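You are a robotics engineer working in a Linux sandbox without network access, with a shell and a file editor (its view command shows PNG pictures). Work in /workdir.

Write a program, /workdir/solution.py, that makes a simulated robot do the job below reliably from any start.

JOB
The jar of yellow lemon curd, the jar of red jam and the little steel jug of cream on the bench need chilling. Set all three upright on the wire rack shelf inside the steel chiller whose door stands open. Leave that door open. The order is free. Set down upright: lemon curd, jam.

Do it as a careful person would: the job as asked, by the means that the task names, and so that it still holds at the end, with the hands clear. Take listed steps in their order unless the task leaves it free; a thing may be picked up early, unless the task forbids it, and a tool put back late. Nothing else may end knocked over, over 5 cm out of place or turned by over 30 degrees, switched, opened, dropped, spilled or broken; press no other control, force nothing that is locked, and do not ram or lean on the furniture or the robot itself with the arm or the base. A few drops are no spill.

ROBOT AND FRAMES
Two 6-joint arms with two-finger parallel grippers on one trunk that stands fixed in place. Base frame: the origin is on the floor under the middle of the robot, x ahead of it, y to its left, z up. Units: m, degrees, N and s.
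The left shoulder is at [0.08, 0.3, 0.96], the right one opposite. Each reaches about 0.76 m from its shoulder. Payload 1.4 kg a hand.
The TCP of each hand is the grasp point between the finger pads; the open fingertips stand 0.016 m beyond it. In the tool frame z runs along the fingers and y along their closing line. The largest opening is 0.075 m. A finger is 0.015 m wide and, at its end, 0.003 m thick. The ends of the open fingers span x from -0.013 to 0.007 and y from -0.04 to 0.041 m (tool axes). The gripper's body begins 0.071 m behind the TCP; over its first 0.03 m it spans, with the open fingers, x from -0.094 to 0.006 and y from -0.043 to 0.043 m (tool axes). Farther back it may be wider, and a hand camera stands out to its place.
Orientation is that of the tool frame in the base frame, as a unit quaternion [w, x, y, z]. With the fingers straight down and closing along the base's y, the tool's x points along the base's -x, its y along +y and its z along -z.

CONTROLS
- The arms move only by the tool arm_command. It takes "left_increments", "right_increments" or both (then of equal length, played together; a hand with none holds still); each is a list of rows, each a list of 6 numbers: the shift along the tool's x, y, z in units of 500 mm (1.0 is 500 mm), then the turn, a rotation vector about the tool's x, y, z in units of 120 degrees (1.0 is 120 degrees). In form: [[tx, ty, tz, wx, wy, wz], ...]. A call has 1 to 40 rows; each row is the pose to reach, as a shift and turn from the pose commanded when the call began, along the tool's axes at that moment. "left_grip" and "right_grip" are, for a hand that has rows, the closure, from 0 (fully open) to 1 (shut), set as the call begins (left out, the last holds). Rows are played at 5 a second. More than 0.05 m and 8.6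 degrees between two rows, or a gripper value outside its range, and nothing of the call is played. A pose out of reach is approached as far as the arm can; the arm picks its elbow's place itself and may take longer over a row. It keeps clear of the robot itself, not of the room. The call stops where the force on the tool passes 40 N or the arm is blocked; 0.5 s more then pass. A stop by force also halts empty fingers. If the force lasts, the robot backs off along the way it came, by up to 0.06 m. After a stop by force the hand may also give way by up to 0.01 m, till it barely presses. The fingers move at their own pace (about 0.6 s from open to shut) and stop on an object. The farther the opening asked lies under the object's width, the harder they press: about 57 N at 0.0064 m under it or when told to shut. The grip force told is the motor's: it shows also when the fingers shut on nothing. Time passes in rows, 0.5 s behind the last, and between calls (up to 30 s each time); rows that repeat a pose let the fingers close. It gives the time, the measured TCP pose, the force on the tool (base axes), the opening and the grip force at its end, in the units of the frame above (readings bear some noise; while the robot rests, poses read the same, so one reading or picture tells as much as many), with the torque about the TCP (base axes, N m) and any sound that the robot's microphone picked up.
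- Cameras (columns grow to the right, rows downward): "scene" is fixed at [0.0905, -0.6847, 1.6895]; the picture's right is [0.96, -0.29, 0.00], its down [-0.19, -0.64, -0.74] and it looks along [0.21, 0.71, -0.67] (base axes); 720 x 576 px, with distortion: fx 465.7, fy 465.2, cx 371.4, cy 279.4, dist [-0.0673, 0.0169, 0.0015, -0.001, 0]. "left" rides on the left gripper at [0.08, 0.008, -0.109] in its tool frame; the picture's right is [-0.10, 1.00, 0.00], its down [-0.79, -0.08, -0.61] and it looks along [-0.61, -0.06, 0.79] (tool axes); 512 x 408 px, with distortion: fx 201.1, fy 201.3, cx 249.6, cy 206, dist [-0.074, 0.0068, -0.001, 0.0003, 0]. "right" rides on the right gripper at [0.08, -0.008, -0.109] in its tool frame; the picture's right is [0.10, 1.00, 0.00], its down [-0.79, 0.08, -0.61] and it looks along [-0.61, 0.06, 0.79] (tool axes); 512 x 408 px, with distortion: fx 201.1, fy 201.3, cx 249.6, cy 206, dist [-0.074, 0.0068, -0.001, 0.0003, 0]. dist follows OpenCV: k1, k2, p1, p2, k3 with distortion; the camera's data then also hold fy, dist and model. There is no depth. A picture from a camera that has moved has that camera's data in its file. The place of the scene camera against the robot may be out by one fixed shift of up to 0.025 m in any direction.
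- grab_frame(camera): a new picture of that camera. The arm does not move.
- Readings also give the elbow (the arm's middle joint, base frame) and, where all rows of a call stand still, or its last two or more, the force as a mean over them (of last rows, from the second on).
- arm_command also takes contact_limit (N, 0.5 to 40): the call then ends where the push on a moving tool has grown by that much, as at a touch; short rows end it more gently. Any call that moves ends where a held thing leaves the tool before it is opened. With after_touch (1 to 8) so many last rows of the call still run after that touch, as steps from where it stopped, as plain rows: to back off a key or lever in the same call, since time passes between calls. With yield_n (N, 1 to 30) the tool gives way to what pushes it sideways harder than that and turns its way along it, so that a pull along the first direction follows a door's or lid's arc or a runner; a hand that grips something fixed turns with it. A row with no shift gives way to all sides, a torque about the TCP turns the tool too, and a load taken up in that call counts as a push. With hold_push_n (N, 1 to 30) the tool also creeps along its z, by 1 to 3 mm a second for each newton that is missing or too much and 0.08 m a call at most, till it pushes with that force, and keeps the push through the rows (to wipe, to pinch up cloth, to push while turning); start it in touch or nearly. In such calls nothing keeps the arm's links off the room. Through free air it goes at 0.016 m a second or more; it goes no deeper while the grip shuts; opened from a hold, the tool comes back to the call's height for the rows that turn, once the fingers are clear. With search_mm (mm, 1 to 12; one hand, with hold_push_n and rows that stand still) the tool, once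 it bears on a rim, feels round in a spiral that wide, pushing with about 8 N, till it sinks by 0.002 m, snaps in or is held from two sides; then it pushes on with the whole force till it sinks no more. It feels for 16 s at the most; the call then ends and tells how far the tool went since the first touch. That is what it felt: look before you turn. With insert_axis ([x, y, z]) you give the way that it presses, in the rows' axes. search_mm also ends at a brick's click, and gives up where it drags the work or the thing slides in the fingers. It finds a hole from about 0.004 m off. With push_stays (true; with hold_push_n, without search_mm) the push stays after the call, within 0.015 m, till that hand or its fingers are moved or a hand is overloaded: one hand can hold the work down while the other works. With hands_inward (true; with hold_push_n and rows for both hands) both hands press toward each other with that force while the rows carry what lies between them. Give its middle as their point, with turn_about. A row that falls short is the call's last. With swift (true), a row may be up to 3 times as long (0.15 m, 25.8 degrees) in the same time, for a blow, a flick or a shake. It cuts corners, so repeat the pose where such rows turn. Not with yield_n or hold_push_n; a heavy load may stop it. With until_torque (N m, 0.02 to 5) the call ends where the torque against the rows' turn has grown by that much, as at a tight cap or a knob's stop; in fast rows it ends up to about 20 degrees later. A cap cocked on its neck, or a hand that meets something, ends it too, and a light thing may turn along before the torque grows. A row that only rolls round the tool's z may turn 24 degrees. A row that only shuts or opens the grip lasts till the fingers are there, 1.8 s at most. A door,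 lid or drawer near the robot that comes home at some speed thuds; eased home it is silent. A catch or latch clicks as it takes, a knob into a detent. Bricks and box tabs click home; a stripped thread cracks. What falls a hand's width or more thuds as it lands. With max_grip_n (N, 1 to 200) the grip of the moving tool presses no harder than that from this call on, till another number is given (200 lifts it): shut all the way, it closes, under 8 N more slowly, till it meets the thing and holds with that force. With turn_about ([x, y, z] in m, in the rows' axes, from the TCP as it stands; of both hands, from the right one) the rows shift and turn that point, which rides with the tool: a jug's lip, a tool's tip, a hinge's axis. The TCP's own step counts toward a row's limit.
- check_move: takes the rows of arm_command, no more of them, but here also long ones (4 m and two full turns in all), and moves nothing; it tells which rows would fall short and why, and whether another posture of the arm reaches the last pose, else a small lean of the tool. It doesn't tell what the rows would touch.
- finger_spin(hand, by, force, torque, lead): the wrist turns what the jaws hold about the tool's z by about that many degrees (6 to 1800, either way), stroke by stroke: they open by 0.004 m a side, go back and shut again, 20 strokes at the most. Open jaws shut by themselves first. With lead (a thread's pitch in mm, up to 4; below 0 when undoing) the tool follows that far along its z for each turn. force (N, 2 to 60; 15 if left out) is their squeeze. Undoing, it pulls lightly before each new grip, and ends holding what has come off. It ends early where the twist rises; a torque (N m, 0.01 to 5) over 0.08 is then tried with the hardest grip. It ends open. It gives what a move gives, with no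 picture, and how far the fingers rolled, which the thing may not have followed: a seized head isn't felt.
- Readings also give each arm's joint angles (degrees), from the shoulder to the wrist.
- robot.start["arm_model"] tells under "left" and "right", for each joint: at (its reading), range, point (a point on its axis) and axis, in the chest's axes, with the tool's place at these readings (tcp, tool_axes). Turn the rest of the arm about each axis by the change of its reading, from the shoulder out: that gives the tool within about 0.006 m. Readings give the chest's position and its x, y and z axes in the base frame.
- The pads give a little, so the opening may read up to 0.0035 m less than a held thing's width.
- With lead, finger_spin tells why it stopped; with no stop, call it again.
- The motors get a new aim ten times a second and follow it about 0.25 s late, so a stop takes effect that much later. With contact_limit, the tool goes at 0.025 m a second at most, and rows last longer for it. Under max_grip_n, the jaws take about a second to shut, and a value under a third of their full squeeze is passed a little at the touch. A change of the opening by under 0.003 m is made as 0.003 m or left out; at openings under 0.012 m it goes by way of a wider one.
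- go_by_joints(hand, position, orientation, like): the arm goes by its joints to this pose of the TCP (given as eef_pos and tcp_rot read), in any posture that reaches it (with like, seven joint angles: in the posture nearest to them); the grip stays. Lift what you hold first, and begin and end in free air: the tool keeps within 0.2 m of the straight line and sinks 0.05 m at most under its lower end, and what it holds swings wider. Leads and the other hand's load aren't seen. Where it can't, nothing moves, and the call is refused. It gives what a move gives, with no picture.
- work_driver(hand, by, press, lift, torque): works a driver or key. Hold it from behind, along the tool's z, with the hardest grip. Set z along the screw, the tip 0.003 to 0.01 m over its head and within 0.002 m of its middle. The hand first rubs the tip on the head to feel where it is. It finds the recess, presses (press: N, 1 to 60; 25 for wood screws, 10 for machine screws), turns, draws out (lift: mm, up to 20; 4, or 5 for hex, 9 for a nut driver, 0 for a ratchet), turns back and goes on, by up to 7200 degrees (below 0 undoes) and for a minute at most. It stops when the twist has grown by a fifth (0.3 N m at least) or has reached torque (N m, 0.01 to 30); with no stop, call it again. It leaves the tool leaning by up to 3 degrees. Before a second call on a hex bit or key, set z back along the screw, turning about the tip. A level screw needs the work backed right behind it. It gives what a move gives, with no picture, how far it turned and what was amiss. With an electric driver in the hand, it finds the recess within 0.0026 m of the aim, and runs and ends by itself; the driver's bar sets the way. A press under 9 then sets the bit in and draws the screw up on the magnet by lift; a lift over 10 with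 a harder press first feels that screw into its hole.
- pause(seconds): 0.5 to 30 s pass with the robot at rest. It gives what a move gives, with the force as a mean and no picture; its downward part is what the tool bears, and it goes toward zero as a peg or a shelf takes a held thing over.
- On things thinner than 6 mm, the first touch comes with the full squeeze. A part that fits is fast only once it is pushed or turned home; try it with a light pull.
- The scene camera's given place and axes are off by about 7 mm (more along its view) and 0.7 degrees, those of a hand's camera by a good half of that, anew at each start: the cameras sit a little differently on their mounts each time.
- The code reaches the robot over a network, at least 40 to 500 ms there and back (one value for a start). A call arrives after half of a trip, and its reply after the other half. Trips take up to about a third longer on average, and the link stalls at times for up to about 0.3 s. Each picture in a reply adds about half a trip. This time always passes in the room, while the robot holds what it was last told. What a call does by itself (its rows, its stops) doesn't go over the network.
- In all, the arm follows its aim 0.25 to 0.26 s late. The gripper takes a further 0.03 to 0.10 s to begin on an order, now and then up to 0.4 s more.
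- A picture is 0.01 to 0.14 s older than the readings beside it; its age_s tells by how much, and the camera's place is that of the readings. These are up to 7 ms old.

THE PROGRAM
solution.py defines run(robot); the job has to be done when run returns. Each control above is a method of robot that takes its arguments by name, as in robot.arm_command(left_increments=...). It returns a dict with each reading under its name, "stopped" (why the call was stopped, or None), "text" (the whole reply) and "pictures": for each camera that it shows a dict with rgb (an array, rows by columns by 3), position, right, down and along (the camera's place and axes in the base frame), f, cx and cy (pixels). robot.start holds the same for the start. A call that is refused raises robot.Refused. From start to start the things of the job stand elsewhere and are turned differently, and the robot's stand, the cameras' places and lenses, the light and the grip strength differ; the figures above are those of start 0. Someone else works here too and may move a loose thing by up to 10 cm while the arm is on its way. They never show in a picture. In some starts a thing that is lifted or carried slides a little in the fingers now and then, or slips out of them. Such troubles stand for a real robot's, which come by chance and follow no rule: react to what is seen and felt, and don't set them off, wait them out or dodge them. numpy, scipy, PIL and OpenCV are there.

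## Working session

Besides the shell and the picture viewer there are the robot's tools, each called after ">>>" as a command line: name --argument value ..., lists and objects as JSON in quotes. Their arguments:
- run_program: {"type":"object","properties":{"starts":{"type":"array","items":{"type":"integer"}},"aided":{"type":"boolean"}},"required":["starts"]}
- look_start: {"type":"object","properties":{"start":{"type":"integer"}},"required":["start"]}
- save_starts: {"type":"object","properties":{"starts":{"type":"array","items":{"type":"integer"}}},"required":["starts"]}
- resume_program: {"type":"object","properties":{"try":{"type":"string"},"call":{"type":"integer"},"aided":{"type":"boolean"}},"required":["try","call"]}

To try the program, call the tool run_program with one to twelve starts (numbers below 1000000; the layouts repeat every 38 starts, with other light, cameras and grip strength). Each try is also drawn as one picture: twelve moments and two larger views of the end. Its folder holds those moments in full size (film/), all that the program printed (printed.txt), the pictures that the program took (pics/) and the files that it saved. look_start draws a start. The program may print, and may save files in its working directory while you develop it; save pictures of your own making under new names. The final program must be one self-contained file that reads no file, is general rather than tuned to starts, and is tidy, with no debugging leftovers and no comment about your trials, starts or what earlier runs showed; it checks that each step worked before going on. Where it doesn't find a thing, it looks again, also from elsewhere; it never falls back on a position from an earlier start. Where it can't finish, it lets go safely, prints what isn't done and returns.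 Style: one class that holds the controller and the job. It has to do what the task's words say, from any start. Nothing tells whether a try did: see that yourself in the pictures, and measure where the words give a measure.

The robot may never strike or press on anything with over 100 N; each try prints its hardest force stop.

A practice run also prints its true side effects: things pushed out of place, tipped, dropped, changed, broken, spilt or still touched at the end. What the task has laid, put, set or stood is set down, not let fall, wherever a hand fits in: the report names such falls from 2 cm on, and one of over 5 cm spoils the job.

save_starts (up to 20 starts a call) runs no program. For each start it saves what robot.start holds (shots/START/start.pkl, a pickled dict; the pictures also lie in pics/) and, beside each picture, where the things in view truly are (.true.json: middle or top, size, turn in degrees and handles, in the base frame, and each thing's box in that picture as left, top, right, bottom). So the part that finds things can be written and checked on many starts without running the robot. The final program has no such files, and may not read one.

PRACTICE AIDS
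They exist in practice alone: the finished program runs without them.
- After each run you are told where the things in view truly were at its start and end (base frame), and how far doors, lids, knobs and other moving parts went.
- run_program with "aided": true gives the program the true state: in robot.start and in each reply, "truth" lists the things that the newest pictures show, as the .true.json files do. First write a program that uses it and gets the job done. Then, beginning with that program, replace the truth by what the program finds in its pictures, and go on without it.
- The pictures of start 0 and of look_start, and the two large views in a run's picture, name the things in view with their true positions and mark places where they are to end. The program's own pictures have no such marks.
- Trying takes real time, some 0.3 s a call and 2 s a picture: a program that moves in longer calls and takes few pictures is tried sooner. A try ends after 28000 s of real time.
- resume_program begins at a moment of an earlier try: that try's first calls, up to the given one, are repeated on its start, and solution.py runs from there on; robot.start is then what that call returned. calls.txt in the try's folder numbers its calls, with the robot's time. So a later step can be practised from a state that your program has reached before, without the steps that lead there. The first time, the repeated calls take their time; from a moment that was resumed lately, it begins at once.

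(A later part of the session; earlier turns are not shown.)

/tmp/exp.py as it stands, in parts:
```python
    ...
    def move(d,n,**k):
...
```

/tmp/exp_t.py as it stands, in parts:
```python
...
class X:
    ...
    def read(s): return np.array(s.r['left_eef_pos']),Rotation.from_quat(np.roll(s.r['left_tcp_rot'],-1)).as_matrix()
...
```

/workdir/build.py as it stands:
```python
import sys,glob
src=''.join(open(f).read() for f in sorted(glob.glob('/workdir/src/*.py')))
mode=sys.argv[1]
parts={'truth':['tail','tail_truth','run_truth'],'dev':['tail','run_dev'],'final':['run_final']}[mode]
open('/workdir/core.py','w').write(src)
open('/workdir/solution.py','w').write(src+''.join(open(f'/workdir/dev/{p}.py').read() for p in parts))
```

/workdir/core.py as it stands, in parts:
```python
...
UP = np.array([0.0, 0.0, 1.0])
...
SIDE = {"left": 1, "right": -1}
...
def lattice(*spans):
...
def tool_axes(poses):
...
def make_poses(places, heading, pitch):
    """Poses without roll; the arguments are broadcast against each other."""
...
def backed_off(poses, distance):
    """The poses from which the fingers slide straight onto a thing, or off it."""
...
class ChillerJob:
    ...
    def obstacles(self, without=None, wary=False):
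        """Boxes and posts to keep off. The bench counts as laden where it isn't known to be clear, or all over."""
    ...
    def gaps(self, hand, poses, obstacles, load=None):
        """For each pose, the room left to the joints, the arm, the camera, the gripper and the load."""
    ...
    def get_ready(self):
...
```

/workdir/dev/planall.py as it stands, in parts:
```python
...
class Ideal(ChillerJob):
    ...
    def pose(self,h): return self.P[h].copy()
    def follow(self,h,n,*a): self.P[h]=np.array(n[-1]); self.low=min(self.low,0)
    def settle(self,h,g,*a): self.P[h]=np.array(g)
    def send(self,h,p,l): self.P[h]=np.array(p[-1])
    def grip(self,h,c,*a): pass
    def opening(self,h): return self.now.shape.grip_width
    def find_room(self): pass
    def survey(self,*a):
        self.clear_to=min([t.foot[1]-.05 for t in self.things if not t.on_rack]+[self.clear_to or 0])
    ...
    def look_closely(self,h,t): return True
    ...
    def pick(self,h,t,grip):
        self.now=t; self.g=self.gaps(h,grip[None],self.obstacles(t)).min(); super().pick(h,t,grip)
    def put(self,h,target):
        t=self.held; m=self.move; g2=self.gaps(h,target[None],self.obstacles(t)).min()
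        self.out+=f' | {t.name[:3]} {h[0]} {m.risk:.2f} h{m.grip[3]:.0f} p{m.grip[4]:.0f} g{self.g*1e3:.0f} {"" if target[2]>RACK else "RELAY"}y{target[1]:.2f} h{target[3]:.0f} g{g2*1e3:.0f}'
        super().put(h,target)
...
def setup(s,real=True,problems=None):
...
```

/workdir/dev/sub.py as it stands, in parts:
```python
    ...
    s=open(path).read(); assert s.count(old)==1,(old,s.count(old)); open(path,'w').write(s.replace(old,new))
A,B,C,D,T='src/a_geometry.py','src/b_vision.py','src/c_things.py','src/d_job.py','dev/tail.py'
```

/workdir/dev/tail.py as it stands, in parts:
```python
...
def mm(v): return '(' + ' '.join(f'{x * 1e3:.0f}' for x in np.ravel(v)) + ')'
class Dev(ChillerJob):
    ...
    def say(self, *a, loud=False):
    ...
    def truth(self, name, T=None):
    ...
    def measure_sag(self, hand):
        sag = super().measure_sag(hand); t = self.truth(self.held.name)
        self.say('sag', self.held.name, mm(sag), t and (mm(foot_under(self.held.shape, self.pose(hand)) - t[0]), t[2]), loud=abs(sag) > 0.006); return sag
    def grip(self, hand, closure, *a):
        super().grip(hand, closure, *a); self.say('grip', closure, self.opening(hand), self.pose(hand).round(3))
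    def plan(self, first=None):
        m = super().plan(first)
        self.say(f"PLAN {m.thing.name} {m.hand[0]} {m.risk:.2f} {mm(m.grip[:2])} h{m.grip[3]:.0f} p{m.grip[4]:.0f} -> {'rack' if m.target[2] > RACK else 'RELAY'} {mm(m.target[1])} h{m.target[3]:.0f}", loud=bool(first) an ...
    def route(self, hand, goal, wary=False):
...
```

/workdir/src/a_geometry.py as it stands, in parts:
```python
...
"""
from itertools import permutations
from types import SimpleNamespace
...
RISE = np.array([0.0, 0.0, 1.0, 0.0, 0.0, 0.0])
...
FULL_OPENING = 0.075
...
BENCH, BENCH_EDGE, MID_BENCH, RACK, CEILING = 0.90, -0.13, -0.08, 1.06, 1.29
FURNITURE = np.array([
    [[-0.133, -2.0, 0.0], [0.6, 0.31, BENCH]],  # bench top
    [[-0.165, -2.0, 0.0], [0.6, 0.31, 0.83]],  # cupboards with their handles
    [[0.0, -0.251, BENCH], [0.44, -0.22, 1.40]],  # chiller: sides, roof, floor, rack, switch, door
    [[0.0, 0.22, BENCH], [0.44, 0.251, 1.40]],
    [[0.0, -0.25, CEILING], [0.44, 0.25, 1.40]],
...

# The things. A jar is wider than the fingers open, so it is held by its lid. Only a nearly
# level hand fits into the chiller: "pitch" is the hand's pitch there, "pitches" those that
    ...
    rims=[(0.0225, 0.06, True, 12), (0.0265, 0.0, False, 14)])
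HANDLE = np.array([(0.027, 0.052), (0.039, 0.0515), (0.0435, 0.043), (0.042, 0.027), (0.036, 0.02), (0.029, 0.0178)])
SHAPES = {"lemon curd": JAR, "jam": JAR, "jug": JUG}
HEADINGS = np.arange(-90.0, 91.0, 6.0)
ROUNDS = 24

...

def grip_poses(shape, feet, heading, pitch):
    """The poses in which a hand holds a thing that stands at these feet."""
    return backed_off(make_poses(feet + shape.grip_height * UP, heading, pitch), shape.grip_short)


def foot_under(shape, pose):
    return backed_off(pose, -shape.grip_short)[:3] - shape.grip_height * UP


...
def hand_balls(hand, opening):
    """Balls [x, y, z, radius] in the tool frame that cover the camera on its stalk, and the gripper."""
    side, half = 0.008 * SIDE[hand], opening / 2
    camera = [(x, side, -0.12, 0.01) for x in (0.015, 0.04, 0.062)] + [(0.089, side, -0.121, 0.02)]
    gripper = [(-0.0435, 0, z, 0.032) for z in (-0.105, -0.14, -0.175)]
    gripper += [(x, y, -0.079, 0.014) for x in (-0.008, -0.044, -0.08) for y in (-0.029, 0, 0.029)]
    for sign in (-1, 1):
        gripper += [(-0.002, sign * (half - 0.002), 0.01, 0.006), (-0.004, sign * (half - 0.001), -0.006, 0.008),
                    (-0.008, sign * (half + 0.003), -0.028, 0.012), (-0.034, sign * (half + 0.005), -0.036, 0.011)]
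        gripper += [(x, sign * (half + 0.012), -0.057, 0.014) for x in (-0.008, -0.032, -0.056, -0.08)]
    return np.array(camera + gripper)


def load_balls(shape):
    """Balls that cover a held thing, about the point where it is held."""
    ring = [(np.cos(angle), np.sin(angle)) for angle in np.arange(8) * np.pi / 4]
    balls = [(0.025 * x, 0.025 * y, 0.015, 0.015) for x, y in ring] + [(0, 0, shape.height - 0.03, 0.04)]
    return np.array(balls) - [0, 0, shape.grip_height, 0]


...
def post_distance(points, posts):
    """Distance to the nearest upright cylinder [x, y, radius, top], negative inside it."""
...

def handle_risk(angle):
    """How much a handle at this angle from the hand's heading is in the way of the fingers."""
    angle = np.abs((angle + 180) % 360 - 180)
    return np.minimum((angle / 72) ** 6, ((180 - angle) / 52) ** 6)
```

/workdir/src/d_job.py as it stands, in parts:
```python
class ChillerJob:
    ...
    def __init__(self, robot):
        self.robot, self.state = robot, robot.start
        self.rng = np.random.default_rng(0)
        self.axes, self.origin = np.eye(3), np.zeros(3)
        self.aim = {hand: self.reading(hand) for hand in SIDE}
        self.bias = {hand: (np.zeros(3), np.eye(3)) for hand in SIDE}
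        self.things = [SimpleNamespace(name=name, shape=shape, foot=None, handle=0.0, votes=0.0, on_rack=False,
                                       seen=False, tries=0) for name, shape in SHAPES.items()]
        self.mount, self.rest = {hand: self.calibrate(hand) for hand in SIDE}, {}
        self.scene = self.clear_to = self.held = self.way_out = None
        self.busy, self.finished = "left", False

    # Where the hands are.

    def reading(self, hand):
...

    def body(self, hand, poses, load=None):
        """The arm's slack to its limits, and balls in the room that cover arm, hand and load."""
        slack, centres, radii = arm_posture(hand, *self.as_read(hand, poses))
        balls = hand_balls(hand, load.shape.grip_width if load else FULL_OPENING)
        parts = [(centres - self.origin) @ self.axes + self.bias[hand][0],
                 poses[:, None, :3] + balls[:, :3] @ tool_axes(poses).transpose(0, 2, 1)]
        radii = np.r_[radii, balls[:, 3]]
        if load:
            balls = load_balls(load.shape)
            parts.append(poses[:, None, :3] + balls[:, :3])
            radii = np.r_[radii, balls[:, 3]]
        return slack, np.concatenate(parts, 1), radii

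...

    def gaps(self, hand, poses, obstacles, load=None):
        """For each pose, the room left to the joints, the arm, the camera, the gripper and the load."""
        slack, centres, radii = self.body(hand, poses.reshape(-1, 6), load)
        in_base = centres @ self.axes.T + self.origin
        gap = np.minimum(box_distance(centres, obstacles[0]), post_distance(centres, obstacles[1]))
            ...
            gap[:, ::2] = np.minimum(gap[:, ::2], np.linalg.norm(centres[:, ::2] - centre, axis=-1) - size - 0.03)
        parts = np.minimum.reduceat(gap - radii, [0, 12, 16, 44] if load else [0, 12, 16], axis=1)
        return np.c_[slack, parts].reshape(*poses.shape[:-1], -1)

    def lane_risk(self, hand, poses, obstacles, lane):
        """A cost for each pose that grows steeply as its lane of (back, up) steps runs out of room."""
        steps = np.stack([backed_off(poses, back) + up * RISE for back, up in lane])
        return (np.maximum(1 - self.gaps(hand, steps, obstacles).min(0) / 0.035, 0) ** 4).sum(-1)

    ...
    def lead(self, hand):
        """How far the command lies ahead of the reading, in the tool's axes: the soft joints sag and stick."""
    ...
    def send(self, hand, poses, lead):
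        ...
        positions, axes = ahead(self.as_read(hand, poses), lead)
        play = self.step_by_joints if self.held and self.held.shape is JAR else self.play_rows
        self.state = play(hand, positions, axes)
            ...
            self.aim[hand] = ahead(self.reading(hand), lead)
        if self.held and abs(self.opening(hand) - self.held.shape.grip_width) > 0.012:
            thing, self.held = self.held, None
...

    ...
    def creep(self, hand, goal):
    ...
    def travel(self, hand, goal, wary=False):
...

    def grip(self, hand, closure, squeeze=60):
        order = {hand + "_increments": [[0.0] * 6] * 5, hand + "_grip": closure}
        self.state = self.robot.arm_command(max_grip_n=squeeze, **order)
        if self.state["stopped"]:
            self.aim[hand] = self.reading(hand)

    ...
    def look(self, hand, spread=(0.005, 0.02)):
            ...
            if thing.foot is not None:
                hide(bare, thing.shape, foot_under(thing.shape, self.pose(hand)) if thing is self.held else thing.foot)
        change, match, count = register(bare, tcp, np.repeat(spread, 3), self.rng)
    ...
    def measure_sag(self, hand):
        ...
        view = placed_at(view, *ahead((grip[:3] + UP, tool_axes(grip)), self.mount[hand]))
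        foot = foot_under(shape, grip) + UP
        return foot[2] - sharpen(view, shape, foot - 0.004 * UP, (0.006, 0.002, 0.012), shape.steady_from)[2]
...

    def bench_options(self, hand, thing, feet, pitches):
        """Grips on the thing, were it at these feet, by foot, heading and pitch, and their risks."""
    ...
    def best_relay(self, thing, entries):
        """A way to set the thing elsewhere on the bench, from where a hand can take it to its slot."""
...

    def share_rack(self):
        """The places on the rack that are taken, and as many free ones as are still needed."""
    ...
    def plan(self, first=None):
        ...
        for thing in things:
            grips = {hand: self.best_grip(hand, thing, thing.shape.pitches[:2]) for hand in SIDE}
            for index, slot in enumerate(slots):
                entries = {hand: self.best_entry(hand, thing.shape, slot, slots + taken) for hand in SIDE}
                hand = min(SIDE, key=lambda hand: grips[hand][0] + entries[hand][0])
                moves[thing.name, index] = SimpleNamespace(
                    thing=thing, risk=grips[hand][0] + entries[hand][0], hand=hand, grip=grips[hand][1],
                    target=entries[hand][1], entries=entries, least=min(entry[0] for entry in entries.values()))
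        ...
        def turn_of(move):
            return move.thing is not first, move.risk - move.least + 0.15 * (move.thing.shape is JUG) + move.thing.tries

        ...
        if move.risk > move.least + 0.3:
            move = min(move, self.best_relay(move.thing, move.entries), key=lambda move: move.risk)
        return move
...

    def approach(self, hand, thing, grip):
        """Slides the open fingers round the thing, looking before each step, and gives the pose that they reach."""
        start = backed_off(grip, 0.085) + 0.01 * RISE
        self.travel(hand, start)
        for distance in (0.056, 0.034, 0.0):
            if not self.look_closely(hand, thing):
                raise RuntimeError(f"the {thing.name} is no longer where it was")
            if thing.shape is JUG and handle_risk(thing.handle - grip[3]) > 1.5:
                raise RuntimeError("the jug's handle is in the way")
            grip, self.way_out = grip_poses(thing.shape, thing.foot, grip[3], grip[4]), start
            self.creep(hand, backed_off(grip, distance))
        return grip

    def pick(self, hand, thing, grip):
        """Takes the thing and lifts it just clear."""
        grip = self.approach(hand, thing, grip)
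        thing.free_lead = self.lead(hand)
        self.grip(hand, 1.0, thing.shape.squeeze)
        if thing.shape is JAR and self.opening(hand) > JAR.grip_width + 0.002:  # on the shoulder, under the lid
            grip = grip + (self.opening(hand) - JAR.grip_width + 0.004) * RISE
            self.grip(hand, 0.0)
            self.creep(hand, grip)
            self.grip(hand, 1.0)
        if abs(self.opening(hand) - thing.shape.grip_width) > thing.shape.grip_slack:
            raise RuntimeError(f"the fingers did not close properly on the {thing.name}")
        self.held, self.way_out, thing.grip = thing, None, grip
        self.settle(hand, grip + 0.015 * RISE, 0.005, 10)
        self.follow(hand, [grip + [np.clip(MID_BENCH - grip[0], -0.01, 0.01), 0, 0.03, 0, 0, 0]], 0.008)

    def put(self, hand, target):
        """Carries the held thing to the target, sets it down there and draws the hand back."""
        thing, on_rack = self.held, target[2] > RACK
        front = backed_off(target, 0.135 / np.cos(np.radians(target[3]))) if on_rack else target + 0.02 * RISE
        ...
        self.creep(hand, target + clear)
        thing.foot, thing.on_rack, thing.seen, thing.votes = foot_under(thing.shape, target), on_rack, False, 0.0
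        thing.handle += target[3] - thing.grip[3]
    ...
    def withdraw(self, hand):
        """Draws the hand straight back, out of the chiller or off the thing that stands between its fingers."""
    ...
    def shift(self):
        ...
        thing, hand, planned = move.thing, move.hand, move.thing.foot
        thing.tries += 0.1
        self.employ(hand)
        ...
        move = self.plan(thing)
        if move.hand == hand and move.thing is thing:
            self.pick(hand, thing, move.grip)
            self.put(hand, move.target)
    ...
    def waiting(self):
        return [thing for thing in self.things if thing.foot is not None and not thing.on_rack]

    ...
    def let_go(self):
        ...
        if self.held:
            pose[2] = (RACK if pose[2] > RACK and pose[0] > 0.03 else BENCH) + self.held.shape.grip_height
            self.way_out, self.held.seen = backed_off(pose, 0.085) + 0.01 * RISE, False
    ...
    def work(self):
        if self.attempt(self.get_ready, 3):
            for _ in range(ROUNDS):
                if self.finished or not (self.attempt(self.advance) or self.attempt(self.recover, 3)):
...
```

View /tmp/v.png

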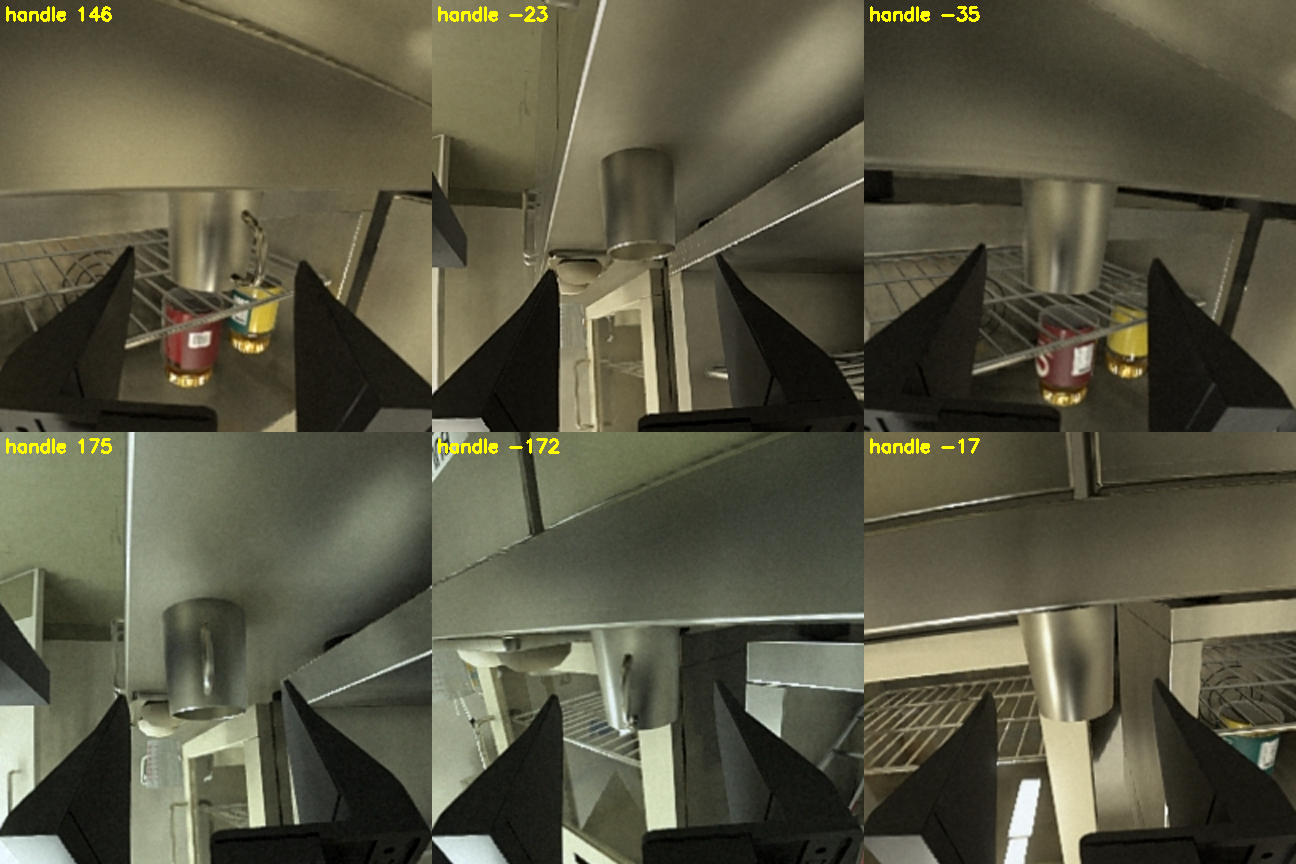

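```bash
cd /workdir && cat > dev/t2.py <<'E'
from planall import *
import core
for s in map(int,sys.argv[1:]):
    j=setup(s); j.get_ready_survey=j.survey; j.survey=lambda *a:None; j.real=False; j.get_ready(); del j.survey
    jug=j.things[2]; jug.foot,jug.handle=j.truth['jug']; j.clear_to=min(v[0][1] for v in j.truth.values())-.05
    print(s,jug.foot,round(jug.handle))
    for short,opening in ((.016,.056),(.021,.056),(.021,.053),(.024,.052)):
      core.FULL_OPENING=opening
      for height in (.036,.046):
        out=f'  short {short} open {opening} tip z {height}:'
        for hand in SIDE:
            H,P=lattice(np.arange(-30,31,3.),np.arange(11,40,3.)).reshape(-1,2).T
            poses=make_poses(jug.foot+height*UP,H,P); way=np.stack([np.cos(np.radians(H)),np.sin(np.radians(H)),0*H],-1)
            poses[:,:3]-=(short-.016)*way+.016*tool_axes(poses)[:,:,2]
            g=j.gaps(hand,np.stack([backed_off(poses,b) for b in (0,.005,.01,.015,.02,.03,.06)]),j.obstacles(jug)).min(0)
            b=np.argmax(g.min(1)); out+=f' {hand[0]} h{H[b]:.0f} p{P[b]:.0f} {(g[b]*1e3).round()}'
        print(out)
E
python dev/t2.py 6 33 37 27
```

```text
6 [ 0.016 -0.303  0.9  ] 99
  short 0.016 open 0.056 tip z 0.036: l h-9 p26 [144.  77.  -1.  -3.] r h-9 p26 [115.  60.   0.  -3.]
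  short 0.016 open 0.056 tip z 0.046: l h-12 p23 [149.  85.  -1.  -2.] r h-12 p23 [100.  66.   0.  -2.]
  short 0.021 open 0.056 tip z 0.036: l h-9 p26 [143.  83.   2.   0.] r h-9 p26 [114.  65.   3.   0.]
  short 0.021 open 0.056 tip z 0.046: l h-12 p23 [148.  89.   1.   2.] r h-12 p23 [98. 71.  3.  2.]
  short 0.021 open 0.053 tip z 0.036: l h-9 p26 [143.  83.   2.   1.] r h-9 p26 [114.  65.   3.   1.]
  short 0.021 open 0.053 tip z 0.046: l h-9 p23 [137.  92.   2.   1.] r h-12 p23 [98. 71.  3.  2.]
  short 0.024 open 0.052 tip z 0.036: l h-9 p26 [142.  86.   4.   4.] r h-9 p26 [113.  68.   6.   4.]
  short 0.024 open 0.052 tip z 0.046: l h-9 p23 [137.  95.   4.   4.] r h-12 p23 [97. 74.  5.  5.]
33 [ 0.013 -0.286  0.9  ] 11
  short 0.016 open 0.056 tip z 0.036: l h3 p26 [167.  77.   3.   3.] r h12 p26 [ 8. 77. -0.  3.]
  short 0.016 open 0.056 tip z 0.046: l h9 p26 [165.  72.  10.   4.] r h12 p26 [ 4. 77.  8.  3.]
  short 0.021 open 0.056 tip z 0.036: l h12 p26 [153.  74.   5.   6.] r h9 p26 [ 5. 80.  4.  5.]
  short 0.021 open 0.056 tip z 0.046: l h12 p26 [153.  74.  13.   6.] r h12 p26 [10. 82. 11.  6.]
  short 0.021 open 0.053 tip z 0.036: l h9 p26 [164.  77.   6.   6.] r h9 p26 [ 5. 80.  4.  6.]
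  short 0.021 open 0.053 tip z 0.046: l h12 p26 [153.  74.  13.   7.] r h12 p26 [10. 82. 11.  7.]
  short 0.024 open 0.052 tip z 0.036: l h12 p26 [152.  77.   8.   9.] r h9 p26 [ 8. 83.  7.  8.]
  short 0.024 open 0.052 tip z 0.046: l h15 p26 [142.  74.  13.   9.] r h15 p26 [21. 87. 11.  9.]
37 [-0.022 -0.348  0.9  ] 97
  short 0.016 open 0.056 tip z 0.036: l h0 p23 [114. 100.  30.  29.] r h0 p23 [141. 120.  30.  29.]
  short 0.016 open 0.056 tip z 0.046: l h0 p20 [108.  98.  29.  29.] r h0 p20 [136. 129.  29.  29.]
  short 0.021 open 0.056 tip z 0.036: l h0 p23 [112.  97.  35.  34.] r h0 p23 [139. 125.  35.  34.]
  short 0.021 open 0.056 tip z 0.046: l h0 p20 [106.  95.  34.  34.] r h0 p20 [134. 134.  34.  34.]
  short 0.021 open 0.053 tip z 0.036: l h0 p23 [112.  98.  35.  34.] r h0 p23 [139. 125.  35.  34.]
  short 0.021 open 0.053 tip z 0.046: l h0 p20 [106.  96.  34.  34.] r h0 p20 [134. 134.  34.  34.]
  short 0.024 open 0.052 tip z 0.036: l h0 p35 [113.  94.  53.  35.] r h0 p35 [162.  91.  53.  35.]
  short 0.024 open 0.052 tip z 0.046: l h0 p20 [105.  95.  37.  37.] r h0 p20 [133. 137.  37.  37.]
27 [-0.027 -0.39   0.9  ] -86
  short 0.016 open 0.056 tip z 0.036: l h-9 p35 [70. 33. 48. 28.] r h0 p23 [79. 90. 35. 33.]
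  short 0.016 open 0.056 tip z 0.046: l h-9 p35 [65. 32. 55. 28.] r h0 p20 [73. 82. 34. 34.]
  short 0.021 open 0.056 tip z 0.036: l h-12 p32 [101.  33.  46.  32.] r h-3 p35 [129.  90.  55.  35.]
  short 0.021 open 0.056 tip z 0.046: l h-12 p20 [115.  32.  33.  33.] r h0 p20 [71. 79. 39. 39.]
  short 0.021 open 0.053 tip z 0.036: l h-12 p20 [115.  33.  33.  33.] r h-3 p35 [129.  90.  55.  35.]
  short 0.021 open 0.053 tip z 0.046: l h-12 p20 [115.  33.  33.  33.] r h0 p20 [71. 79. 39. 39.]
  short 0.024 open 0.052 tip z 0.036: l h-15 p26 [135.  42.  38.  34.] r h0 p38 [135.  84.  62.  35.]
  short 0.024 open 0.052 tip z 0.046: l h-15 p23 [129.  43.  37.  35.] r h0 p20 [70. 77. 42. 42.]
```

```bash
cd /workdir && python - <<'E'
from dev.sub import *
src=open('src/a_geometry.py').read()
a=src.index('# The things. A jar'); b=src.index('HANDLE = ')
new='''# The ways to hold a thing. A jar is wider than the fingers open, so it is held by its lid. The jug
# is held round its body or, where there is no room for that, nipped and moved to a better place.
# "short" is how far the grasp point stays off the thing's axis, "leeway" how far a handle may
# point from straight ahead and from straight back. Only a nearly level hand fits into the chiller.
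BY_LID = SimpleNamespace(height=0.1, short=0.0, opening=FULL_OPENING, width=0.063, slack=0.0025, squeeze=60,
                         pitches=(2, 6, 20, 45, 75), rack_pitch=2, leeway=(np.inf, np.inf), risk=0.0)
BY_BODY = SimpleNamespace(height=0.038, short=0.005, opening=FULL_OPENING, width=0.048, slack=0.005, squeeze=15,
                          pitches=(11, 17, 28, 35, 45, 60, 85), rack_pitch=14, leeway=(72, 52), risk=0.0)
BY_TIPS = SimpleNamespace(height=0.039, short=0.024, opening=0.055, width=0.046, slack=0.005, squeeze=15,
                          pitches=(23, 26, 29), leeway=(128, 35), risk=0.3)

# The things. "walls" and "rims" give the outline that a camera sees.
JAR = SimpleNamespace(
    radius=0.038, height=0.115, holds=(BY_LID,), steady_from=0.09, doubt=(0.01, 0.008, 0.006),
    walls=[(0.0325, 0.101, 0.0325, 0.114, 5), (0.0378, 0.01, 0.0378, 0.076, 6)],
    rims=[(0.0325, 0.115, True, 14), (0.0325, 0.099, False, 14), (0.036, 0.001, False, 6)])
JUG = SimpleNamespace(
    radius=0.027, height=0.06, holds=(BY_BODY, BY_TIPS), steady_from=0.0, doubt=(0.005, 0.004, 0.003),
    walls=[(0.0265, 0.004, 0.0229, 0.058, 10)],
    rims=[(0.0225, 0.06, True, 12), (0.0265, 0.0, False, 14)])
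'''
open('src/a_geometry.py','w').write(src[:a]+new+src[b:])
sub(A,"ROUNDS = 24","UNSAFE, MOST_TRIES, MOST_ROUNDS = 10.0, 12, 30")
sub(A,'''def grip_poses(shape, feet, heading, pitch):
    """The poses in which a hand holds a thing that stands at these feet."""
    return backed_off(make_poses(feet + shape.grip_height * UP, heading, pitch), shape.grip_short)


def foot_under(shape, pose):
    return backed_off(pose, -shape.grip_short)[:3] - shape.grip_height * UP
''','''def grip_poses(hold, feet, heading, pitch):
    """The poses in which a hand holds a thing that stands at these feet."""
    return backed_off(make_poses(feet + hold.height * UP, heading, pitch), hold.short)


def foot_under(hold, poses):
    return backed_off(poses, -hold.short)[..., :3] - hold.height * UP
''')
sub(A,'''        gripper += [(-0.002, sign * (half - 0.002), 0.01, 0.006), (-0.004, sign * (half - 0.001), -0.006, 0.008),
                    (-0.008, sign * (half + 0.003), -0.028, 0.012), (-0.034, sign * (half + 0.005), -0.036, 0.011)]
''','''        finger = [(-0.002, -0.002, 0.01, 0.006), (-0.003, -0.002, 0.002, 0.007), (-0.004, -0.001, -0.006, 0.008),
                  (-0.008, 0.003, -0.028, 0.012), (-0.034, 0.005, -0.036, 0.011)]
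        gripper += [(x, sign * (half + y), z, radius) for x, y, z, radius in finger]
''')
sub(A,'''    """Balls that cover a held thing, about the point where it is held."""''','''    """Balls that cover a held thing, about its foot."""''')
sub(A,'''    balls = [(0.025 * x, 0.025 * y, 0.015, 0.015) for x, y in ring] + [(0, 0, shape.height - 0.03, 0.04)]
    return np.array(balls) - [0, 0, shape.grip_height, 0]
''','''    return np.array([(0.025 * x, 0.025 * y, 0.015, 0.015) for x, y in ring] + [(0, 0, shape.height - 0.03, 0.04)])
''')
sub(A,'def handle_risk(angle):','def handle_risk(hold, angle):')
sub(A,'np.minimum((angle / 72) ** 6, ((180 - angle) / 52) ** 6)','np.minimum(angle / hold.leeway[0], (180 - angle) / hold.leeway[1]) ** 6')

sub(D,'''        self.busy, self.finished = "left", False''','''        self.busy, self.hold, self.finished = "left", BY_LID, False''')
sub(D,'''    def body(self, hand, poses, load=None):''','''    def body(self, hand, poses, load=None, opening=FULL_OPENING):''')
sub(D,'load.shape.grip_width if load else FULL_OPENING','self.hold.width if load else opening')
sub(D,'parts.append(poses[:, None, :3] + balls[:, :3])','parts.append(foot_under(self.hold, poses)[:, None] + balls[:, :3])')
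sub(D,'def gaps(self, hand, poses, obstacles, load=None):','def gaps(self, hand, poses, obstacles, load=None, opening=FULL_OPENING):')
sub(D,'poses.reshape(-1, 6), load)','poses.reshape(-1, 6), load, opening)')
sub(D,'[0, 12, 16, 44]','[0, 12, 16, 46]')
sub(D,'def lane_risk(self, hand, poses, obstacles, lane):','def lane_risk(self, hand, hold, poses, obstacles, lane):')
sub(D,'''        return (np.maximum(1 - self.gaps(hand, steps, obstacles).min(0) / 0.035, 0) ** 4).sum(-1)''',
'''        gaps = self.gaps(hand, steps, obstacles, opening=hold.opening).min(0)
        return (np.maximum(1 - gaps / 0.035, 0) ** 4).sum(-1) + UNSAFE * (gaps.min(-1) < 0)''')
sub(D,'self.held and self.held.shape is JAR else','self.held and self.hold is BY_LID else')
sub(D,'self.held.shape.grip_width) > 0.012','self.hold.width) > 0.012')
sub(D,'''    def grip(self, hand, closure, squeeze=60):
        order = {hand + "_increments": [[0.0] * 6] * 5, hand + "_grip": closure}
        self.state = self.robot.arm_command(max_grip_n=squeeze, **order)
''','''    def set_fingers(self, hand, opening):
        order = {hand + "_increments": [[0.0] * 6] * 5, hand + "_grip": 1 - opening / FULL_OPENING}
        self.state = self.robot.arm_command(max_grip_n=self.hold.squeeze, **order)
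''')
sub(D,'foot_under(thing.shape, self.pose(hand)) if','foot_under(self.hold, self.pose(hand)) if')
sub(D,'foot = foot_under(shape, grip) + UP','foot = foot_under(self.hold, grip) + UP')
src=open('src/d_job.py').read()
a=src.index('    def bench_options'); b=src.index('    def share_rack')
new='''    def bench_options(self, hand, thing, hold, feet, pitches):
        """Grips on the thing, were it at these feet, by foot, heading and pitch, and their risks."""
        poses = grip_poses(hold, feet[:, None, None], HEADINGS[:, None], np.array(pitches, float))
        lane = [(0.0, 0.0), (0.03, 0.0), (0.06, 0.0), (0.085, 0.01), (0.01, 0.03)]
        return poses, self.lane_risk(hand, hold, poses, self.obstacles(thing), lane) + (HEADINGS[:, None] / 400) ** 2

    def best_grip(self, hand, thing, hold, pitches):
        poses, risk = self.bench_options(hand, thing, hold, thing.foot[None], pitches)
        risk += handle_risk(hold, thing.handle - HEADINGS[:, None])
        best = np.unravel_index(np.argmin(risk), risk.shape)
        return risk[best] + hold.risk + 0.05 * (hand != self.busy), poses[best]

    def best_entry(self, hand, hold, slot, slots):
        """The least risky pose for setting a thing in this slot, even with jars in all the others."""
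        posts = [(*other[:2], 0.042, RACK + JAR.height) for other in slots if other is not slot]
        poses = grip_poses(hold, slot, np.arange(-48.0, 49.0, 3.0), hold.rack_pitch)
        lane = [(0.0, 0.0), (0.03, 0.01), (0.07, 0.014), (0.11, 0.014), (0.15, 0.014)]
        risk = self.lane_risk(hand, hold, poses, (FURNITURE, posts), lane) + (poses[:, 3] / 150) ** 2
        return risk.min(), poses[np.argmin(risk)]

    def relays(self, thing, entries):
        """Ways to set the thing elsewhere on the bench, from where a hand can take it to its slot."""
        feet = lattice([-0.08, -0.06], np.arange(0.08, self.clear_to + 0.05, -0.04), [BENCH]).reshape(-1, 3)
        feet = feet[post_distance(feet + 0.05 * UP, self.obstacles(thing)[1]) > 0.06]
        if len(feet) == 0:
            return
        firm = thing.shape.holds[0]
        onward = np.min([self.bench_options(hand, thing, firm, feet, firm.pitches[:2])[1].min(-1) + entries[hand][0]
                         for hand in SIDE], 0)
        onward += 0.2 * np.abs(feet - thing.foot)[:, 1:2]
        for hand, hold in product(SIDE, thing.shape.holds):
            poses, risks = self.bench_options(hand, thing, hold, feet, hold.pitches)
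            for index, pitch in enumerate(hold.pitches):
                risk, grip = self.best_grip(hand, thing, hold, [pitch])
                spin = HEADINGS[:, None] - grip[3]
                total = risk + risks[:, :, index, None] + onward[:, None, :] + (spin / 500) ** 2
                total += handle_risk(firm, thing.handle + spin - HEADINGS)
                foot, heading, _ = np.unravel_index(np.argmin(total), total.shape)
                yield SimpleNamespace(thing=thing, risk=total.min() + 0.25, hand=hand, hold=hold, grip=grip,
                                      target=poses[foot, heading, index])

'''
open('src/d_job.py','w').write(src[:a]+new+src[b:])
sub(A,'from itertools import permutations','from itertools import permutations, product')
sub(D,'''            grips = {hand: self.best_grip(hand, thing, thing.shape.pitches[:2]) for hand in SIDE}''','''            hold = thing.shape.holds[0]
            grips = {hand: self.best_grip(hand, thing, hold, hold.pitches[:2]) for hand in SIDE}''')
sub(D,'self.best_entry(hand, thing.shape, slot','self.best_entry(hand, hold, slot')
sub(D,'hand=hand, grip=grips[hand][1],','hand=hand, hold=hold, grip=grips[hand][1],')
sub(D,'''            return move.thing is not first, move.risk - move.least + 0.15 * (move.thing.shape is JUG) + move.thing.tries''',
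'''            thing = move.thing
            return thing is not first, move.risk - move.least + 0.15 * (thing.shape is JUG) + 0.1 * thing.tries''')
sub(D,'move = min(move, self.best_relay(move.thing, move.entries), key=lambda move: move.risk)','move = min([move, *self.relays(move.thing, move.entries)], key=lambda move: move.risk)')
src=open('src/d_job.py').read()
a=src.index('    def approach'); b=src.index('    def put')
new='''    def approach(self, hand, thing, grip):
        """Slides the open fingers round the thing, looking before each step, and gives the pose that they reach."""
        hold, start = self.hold, backed_off(grip, 0.085) + 0.01 * RISE
        self.travel(hand, start)
        self.set_fingers(hand, hold.opening)
        for distance in (0.058, 0.036, hold.short):
            if not self.look_closely(hand, thing):
                raise RuntimeError(f"the {thing.name} is no longer where it was")
            if handle_risk(hold, thing.handle - grip[3]) > 1.5:
                raise RuntimeError("the jug's handle is in the way")
            grip, self.way_out = grip_poses(hold, thing.foot, grip[3], grip[4]), start
            self.creep(hand, backed_off(grip, distance - hold.short))
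        return grip

    def pick(self, hand, thing, grip):
        """Takes the thing, lifts it just clear, and brings it away from the cabinets and the bench's edge."""
        grip, hold = self.approach(hand, thing, grip), self.hold
        thing.free_lead = self.lead(hand)
        self.set_fingers(hand, 0.0)
        if hold is BY_LID and self.opening(hand) > hold.width + 0.002:  # on the shoulder, under the lid
            grip = grip + (self.opening(hand) - hold.width + 0.004) * RISE
            self.set_fingers(hand, hold.opening)
            self.creep(hand, grip)
            self.set_fingers(hand, 0.0)
        if abs(self.opening(hand) - hold.width) > hold.slack:
            raise RuntimeError(f"the fingers did not close properly on the {thing.name}")
        self.held, self.way_out, thing.grip = thing, None, grip
        self.settle(hand, grip + 0.015 * RISE, 0.005, 10)
        inward = np.clip(thing.foot[0], -0.1, -0.05) - thing.foot[0]
        self.follow(hand, [grip + [inward, 0, 0.025, 0, 0, 0]], 0.007, 3)

'''
open('src/d_job.py','w').write(src[:a]+new+src[b:])
sub(D,'foot_under(thing.shape, target)','foot_under(self.hold, target)')
sub(D,'''free)
        self.grip(hand, 0.0)''','''free)
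        self.set_fingers(hand, self.hold.opening)''')
sub(D,'''            self.way_out = None

    def recover''','''            self.way_out = None
        if not self.held and self.opening(hand) < FULL_OPENING - 0.003:
            self.set_fingers(hand, FULL_OPENING)

    def recover''')
sub(D,'''            self.grip(hand, 0.0)
            self.send(hand, self.pose''','''            self.set_fingers(hand, self.hold.opening)
            self.send(hand, self.pose''')
sub(D,'thing.tries += 0.1','thing.tries += 1')
sub(D,'''        if move.hand == hand and move.thing is thing:
            self.pick''','''        if move.risk > UNSAFE:
            move.thing.tries += 3
            raise RuntimeError(f"the fingers have no room to take the {move.thing.name}")
        if move.hand == hand and move.thing is thing:
            self.hold = move.hold
            self.pick''')
sub(D,"if thing.foot is not None and not thing.on_rack]","if thing.foot is not None and not thing.on_rack and thing.tries < MOST_TRIES]")
sub(D,"self.held.shape.grip_height","self.hold.height")
sub(D,'''        self.grip(hand, 0.0)
        self.withdraw(hand)
        self.park''','''        self.set_fingers(hand, self.hold.opening)
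        self.withdraw(hand)
        self.park''')
sub(D,'range(ROUNDS)','range(MOST_ROUNDS)')
sub(T,'''    def grip(self, hand, closure, *a):
        super().grip(hand, closure, *a); self.say('grip', closure,''','''    def set_fingers(self, hand, opening):
        super().set_fingers(hand, opening); self.say('grip', opening,''')
sub(T,'foot_under(self.held.shape,','foot_under(self.hold,')
sub(T,'''{m.risk:.2f} {mm(m.grip[:2])}''','''{m.risk:.2f} {'TIPS' if m.hold is BY_TIPS else ''}{mm(m.grip[:2])}''')
E
sed -i 's/def grip(self,h,c,\*a): pass/def set_fingers(self,h,c): pass/; s/self.now.shape.grip_width/self.hold.width/; s/self.g=self.gaps(h,grip\[None\],self.obstacles(t)).min()/self.g=self.gaps(h,grip[None],self.obstacles(t),opening=self.hold.opening).min()/; s/{m.risk:.2f} h/{m.risk:.2f} {"TIPS" if m.hold is BY_TIPS else ""}h/' dev/planall.py
grep -n "grip_\(height\|width\|short\|slack\)\|self.grip(" src/*.py; python build.py dev; python dev/planall.py real 6 33 13 37 > /tmp/r0.txt 2>&1 & python dev/planall.py real 27 32 14 35 5 21 25 > /tmp/r1.txt 2>&1; wait; cat /tmp/r0.txt /tmp/r1.txt
```

```text
Trouble: the lemon curd is not seen where it was set down.
Trouble: the jam is not seen where it was set down.
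Trouble: the jug is not seen where it was set down.
Trouble: the jug is not seen where it was set down.
 6 | lem l 0.01 h0 p2 g40 y0.13 h0 g31 | jam r 0.01 h-6 p6 g44 y-0.12 h3 g28 | jug r 1.74 TIPSh-6 p29 g3 RELAYy-0.33 h24 g35 | jug l 0.01 h-36 p17 g31 y0.00 h0 g32  routes 7/2/7 19s
Trouble: the lemon curd is not seen where it was set down.
Trouble: the jam is not seen where it was set down.
Trouble: the jug is not seen where it was set down.
Trouble: the jug is not seen where it was set down.
33 | lem l 0.00 h0 p2 g40 y-0.12 h0 g31 | jam l 0.01 h0 p2 g38 y0.13 h0 g31 | jug l 1.07 TIPSh12 p29 g7 RELAYy-0.28 h6 g35 | jug l 0.00 h0 p11 g32 y0.00 h0 g32  routes 15/4/15 20s
Trouble: the lemon curd is not seen where it was set down.
Trouble: the jug is not seen where it was set down.
Trouble: the fingers have no room to take the jam.
Trouble: the fingers have no room to take the jam.
Trouble: the fingers have no room to take the jam.
13 | lem l 0.07 h-30 p6 g26 y0.13 h0 g31 | jug r 0.02 h42 p17 g25 y-0.12 h0 g31  routes 19/4/19 21s
Trouble: the lemon curd is not seen where it was set down.
Trouble: the jam is not seen where it was set down.
Trouble: the jug is not seen where it was set down.
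Trouble: the jug is not seen where it was set down.
37 | lem l 0.00 h0 p6 g34 y-0.12 h0 g31 | jam l 0.01 h-18 p2 g38 y0.13 h0 g31 | jug l 0.64 TIPSh18 p26 g29 RELAYy-0.31 h-36 g34 | jug l 0.01 h12 p11 g32 y0.00 h0 g32  routes 13/4/13 21s
Trouble: the lemon curd is not seen where it was set down.
Trouble: the jam is not seen where it was set down.
Trouble: the jug is not seen where it was set down.
Trouble: the jug is not seen where it was set down.
27 | lem l 0.01 h0 p2 g40 y0.13 h0 g31 | jam r 0.01 h-18 p6 g42 y-0.12 h3 g28 | jug r 0.58 TIPSh-30 p29 g28 RELAYy-0.40 h6 g35 | jug l 0.01 h-24 p17 g31 y0.00 h0 g32  routes 7/2/7 21s
Trouble: the lemon curd is not seen where it was set down.
Trouble: the jam is not seen where it was set down.
Trouble: the jug is not seen where it was set down.
32 | lem l 0.01 h0 p2 g66 y0.13 h0 g31 | jam l 0.00 h0 p2 g60 y-0.12 h0 g31 | jug l 0.55 h30 p17 g11 y0.00 h0 g32  routes 13/4/13 13s
Trouble: the lemon curd is not seen where it was set down.
Trouble: the jam is not seen where it was set down.
Trouble: the jug is not seen where it was set down.
14 | lem l 0.01 h0 p6 g41 y0.13 h0 g31 | jam l 0.00 h-6 p2 g40 y-0.12 h0 g31 | jug l 0.35 h-30 p17 g15 y0.00 h0 g32  routes 13/4/13 21s
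Trouble: the lemon curd is not seen where it was set down.
Trouble: the jug is not seen where it was set down.
Trouble: the jam is not seen where it was set down.
Trouble: the jam is not seen where it was set down.
35 | lem l 0.02 h0 p6 g24 y-0.12 h0 g31 | jug l 0.43 h-54 p17 g16 y0.00 h0 g32 | jam r 0.30 h0 p20 g22 RELAYy-0.44 h0 g52 | jam l 0.01 h-24 p6 g29 y0.13 h0 g31  routes 14/4/14 26s
Trouble: the jam is not seen where it was set down.
Trouble: the lemon curd is not seen where it was set down.
Trouble: the jug is not seen where it was set down.
Trouble: the jug is not seen where it was set down.
 5 | jam l 0.12 h-24 p6 g34 y0.00 h-18 g33 | lem l 0.06 h-30 p6 g24 y0.13 h0 g31 | jug l 0.35 h-72 p45 g29 RELAYy-0.12 h24 g29 | jug r 0.03 h42 p11 g26 y-0.12 h0 g31  routes 11/4/11 24s
Trouble: the lemon curd is not seen where it was set down.
Trouble: the jam is not seen where it was set down.
Trouble: the jug is not seen where it was set down.
Trouble: the jug is not seen where it was set down.
21 | lem l 0.01 h12 p6 g59 y0.13 h0 g31 | jam l 0.11 h6 p6 g18 y-0.12 h0 g31 | jug l 0.29 h-6 p60 g28 RELAYy-0.08 h0 g26 | jug l 0.00 h-6 p17 g31 y0.00 h0 g32  routes 10/0/10 18s
Trouble: the lemon curd is not seen where it was set down.
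Trouble: the jug is not seen where it was set down.
Trouble: the jam is not seen where it was set down.
Trouble: the jam is not seen where it was set down.
25 | lem l 0.00 h0 p2 g67 y-0.12 h0 g31 | jug l 0.00 h-12 p17 g28 y0.00 h0 g32 | jam r 0.27 h0 p20 g29 RELAYy-0.52 h0 g64 | jam l 0.01 h-30 p6 g40 y0.13 h0 g31  routes 13/4/13 20s
```

```bash
cd /workdir && sed -i 's/    def survey(self,\*a):/    def survey(self,*a):\n        for t in self.things: t.seen=True/' dev/planall.py
python build.py dev
```

```text
(no output)
```

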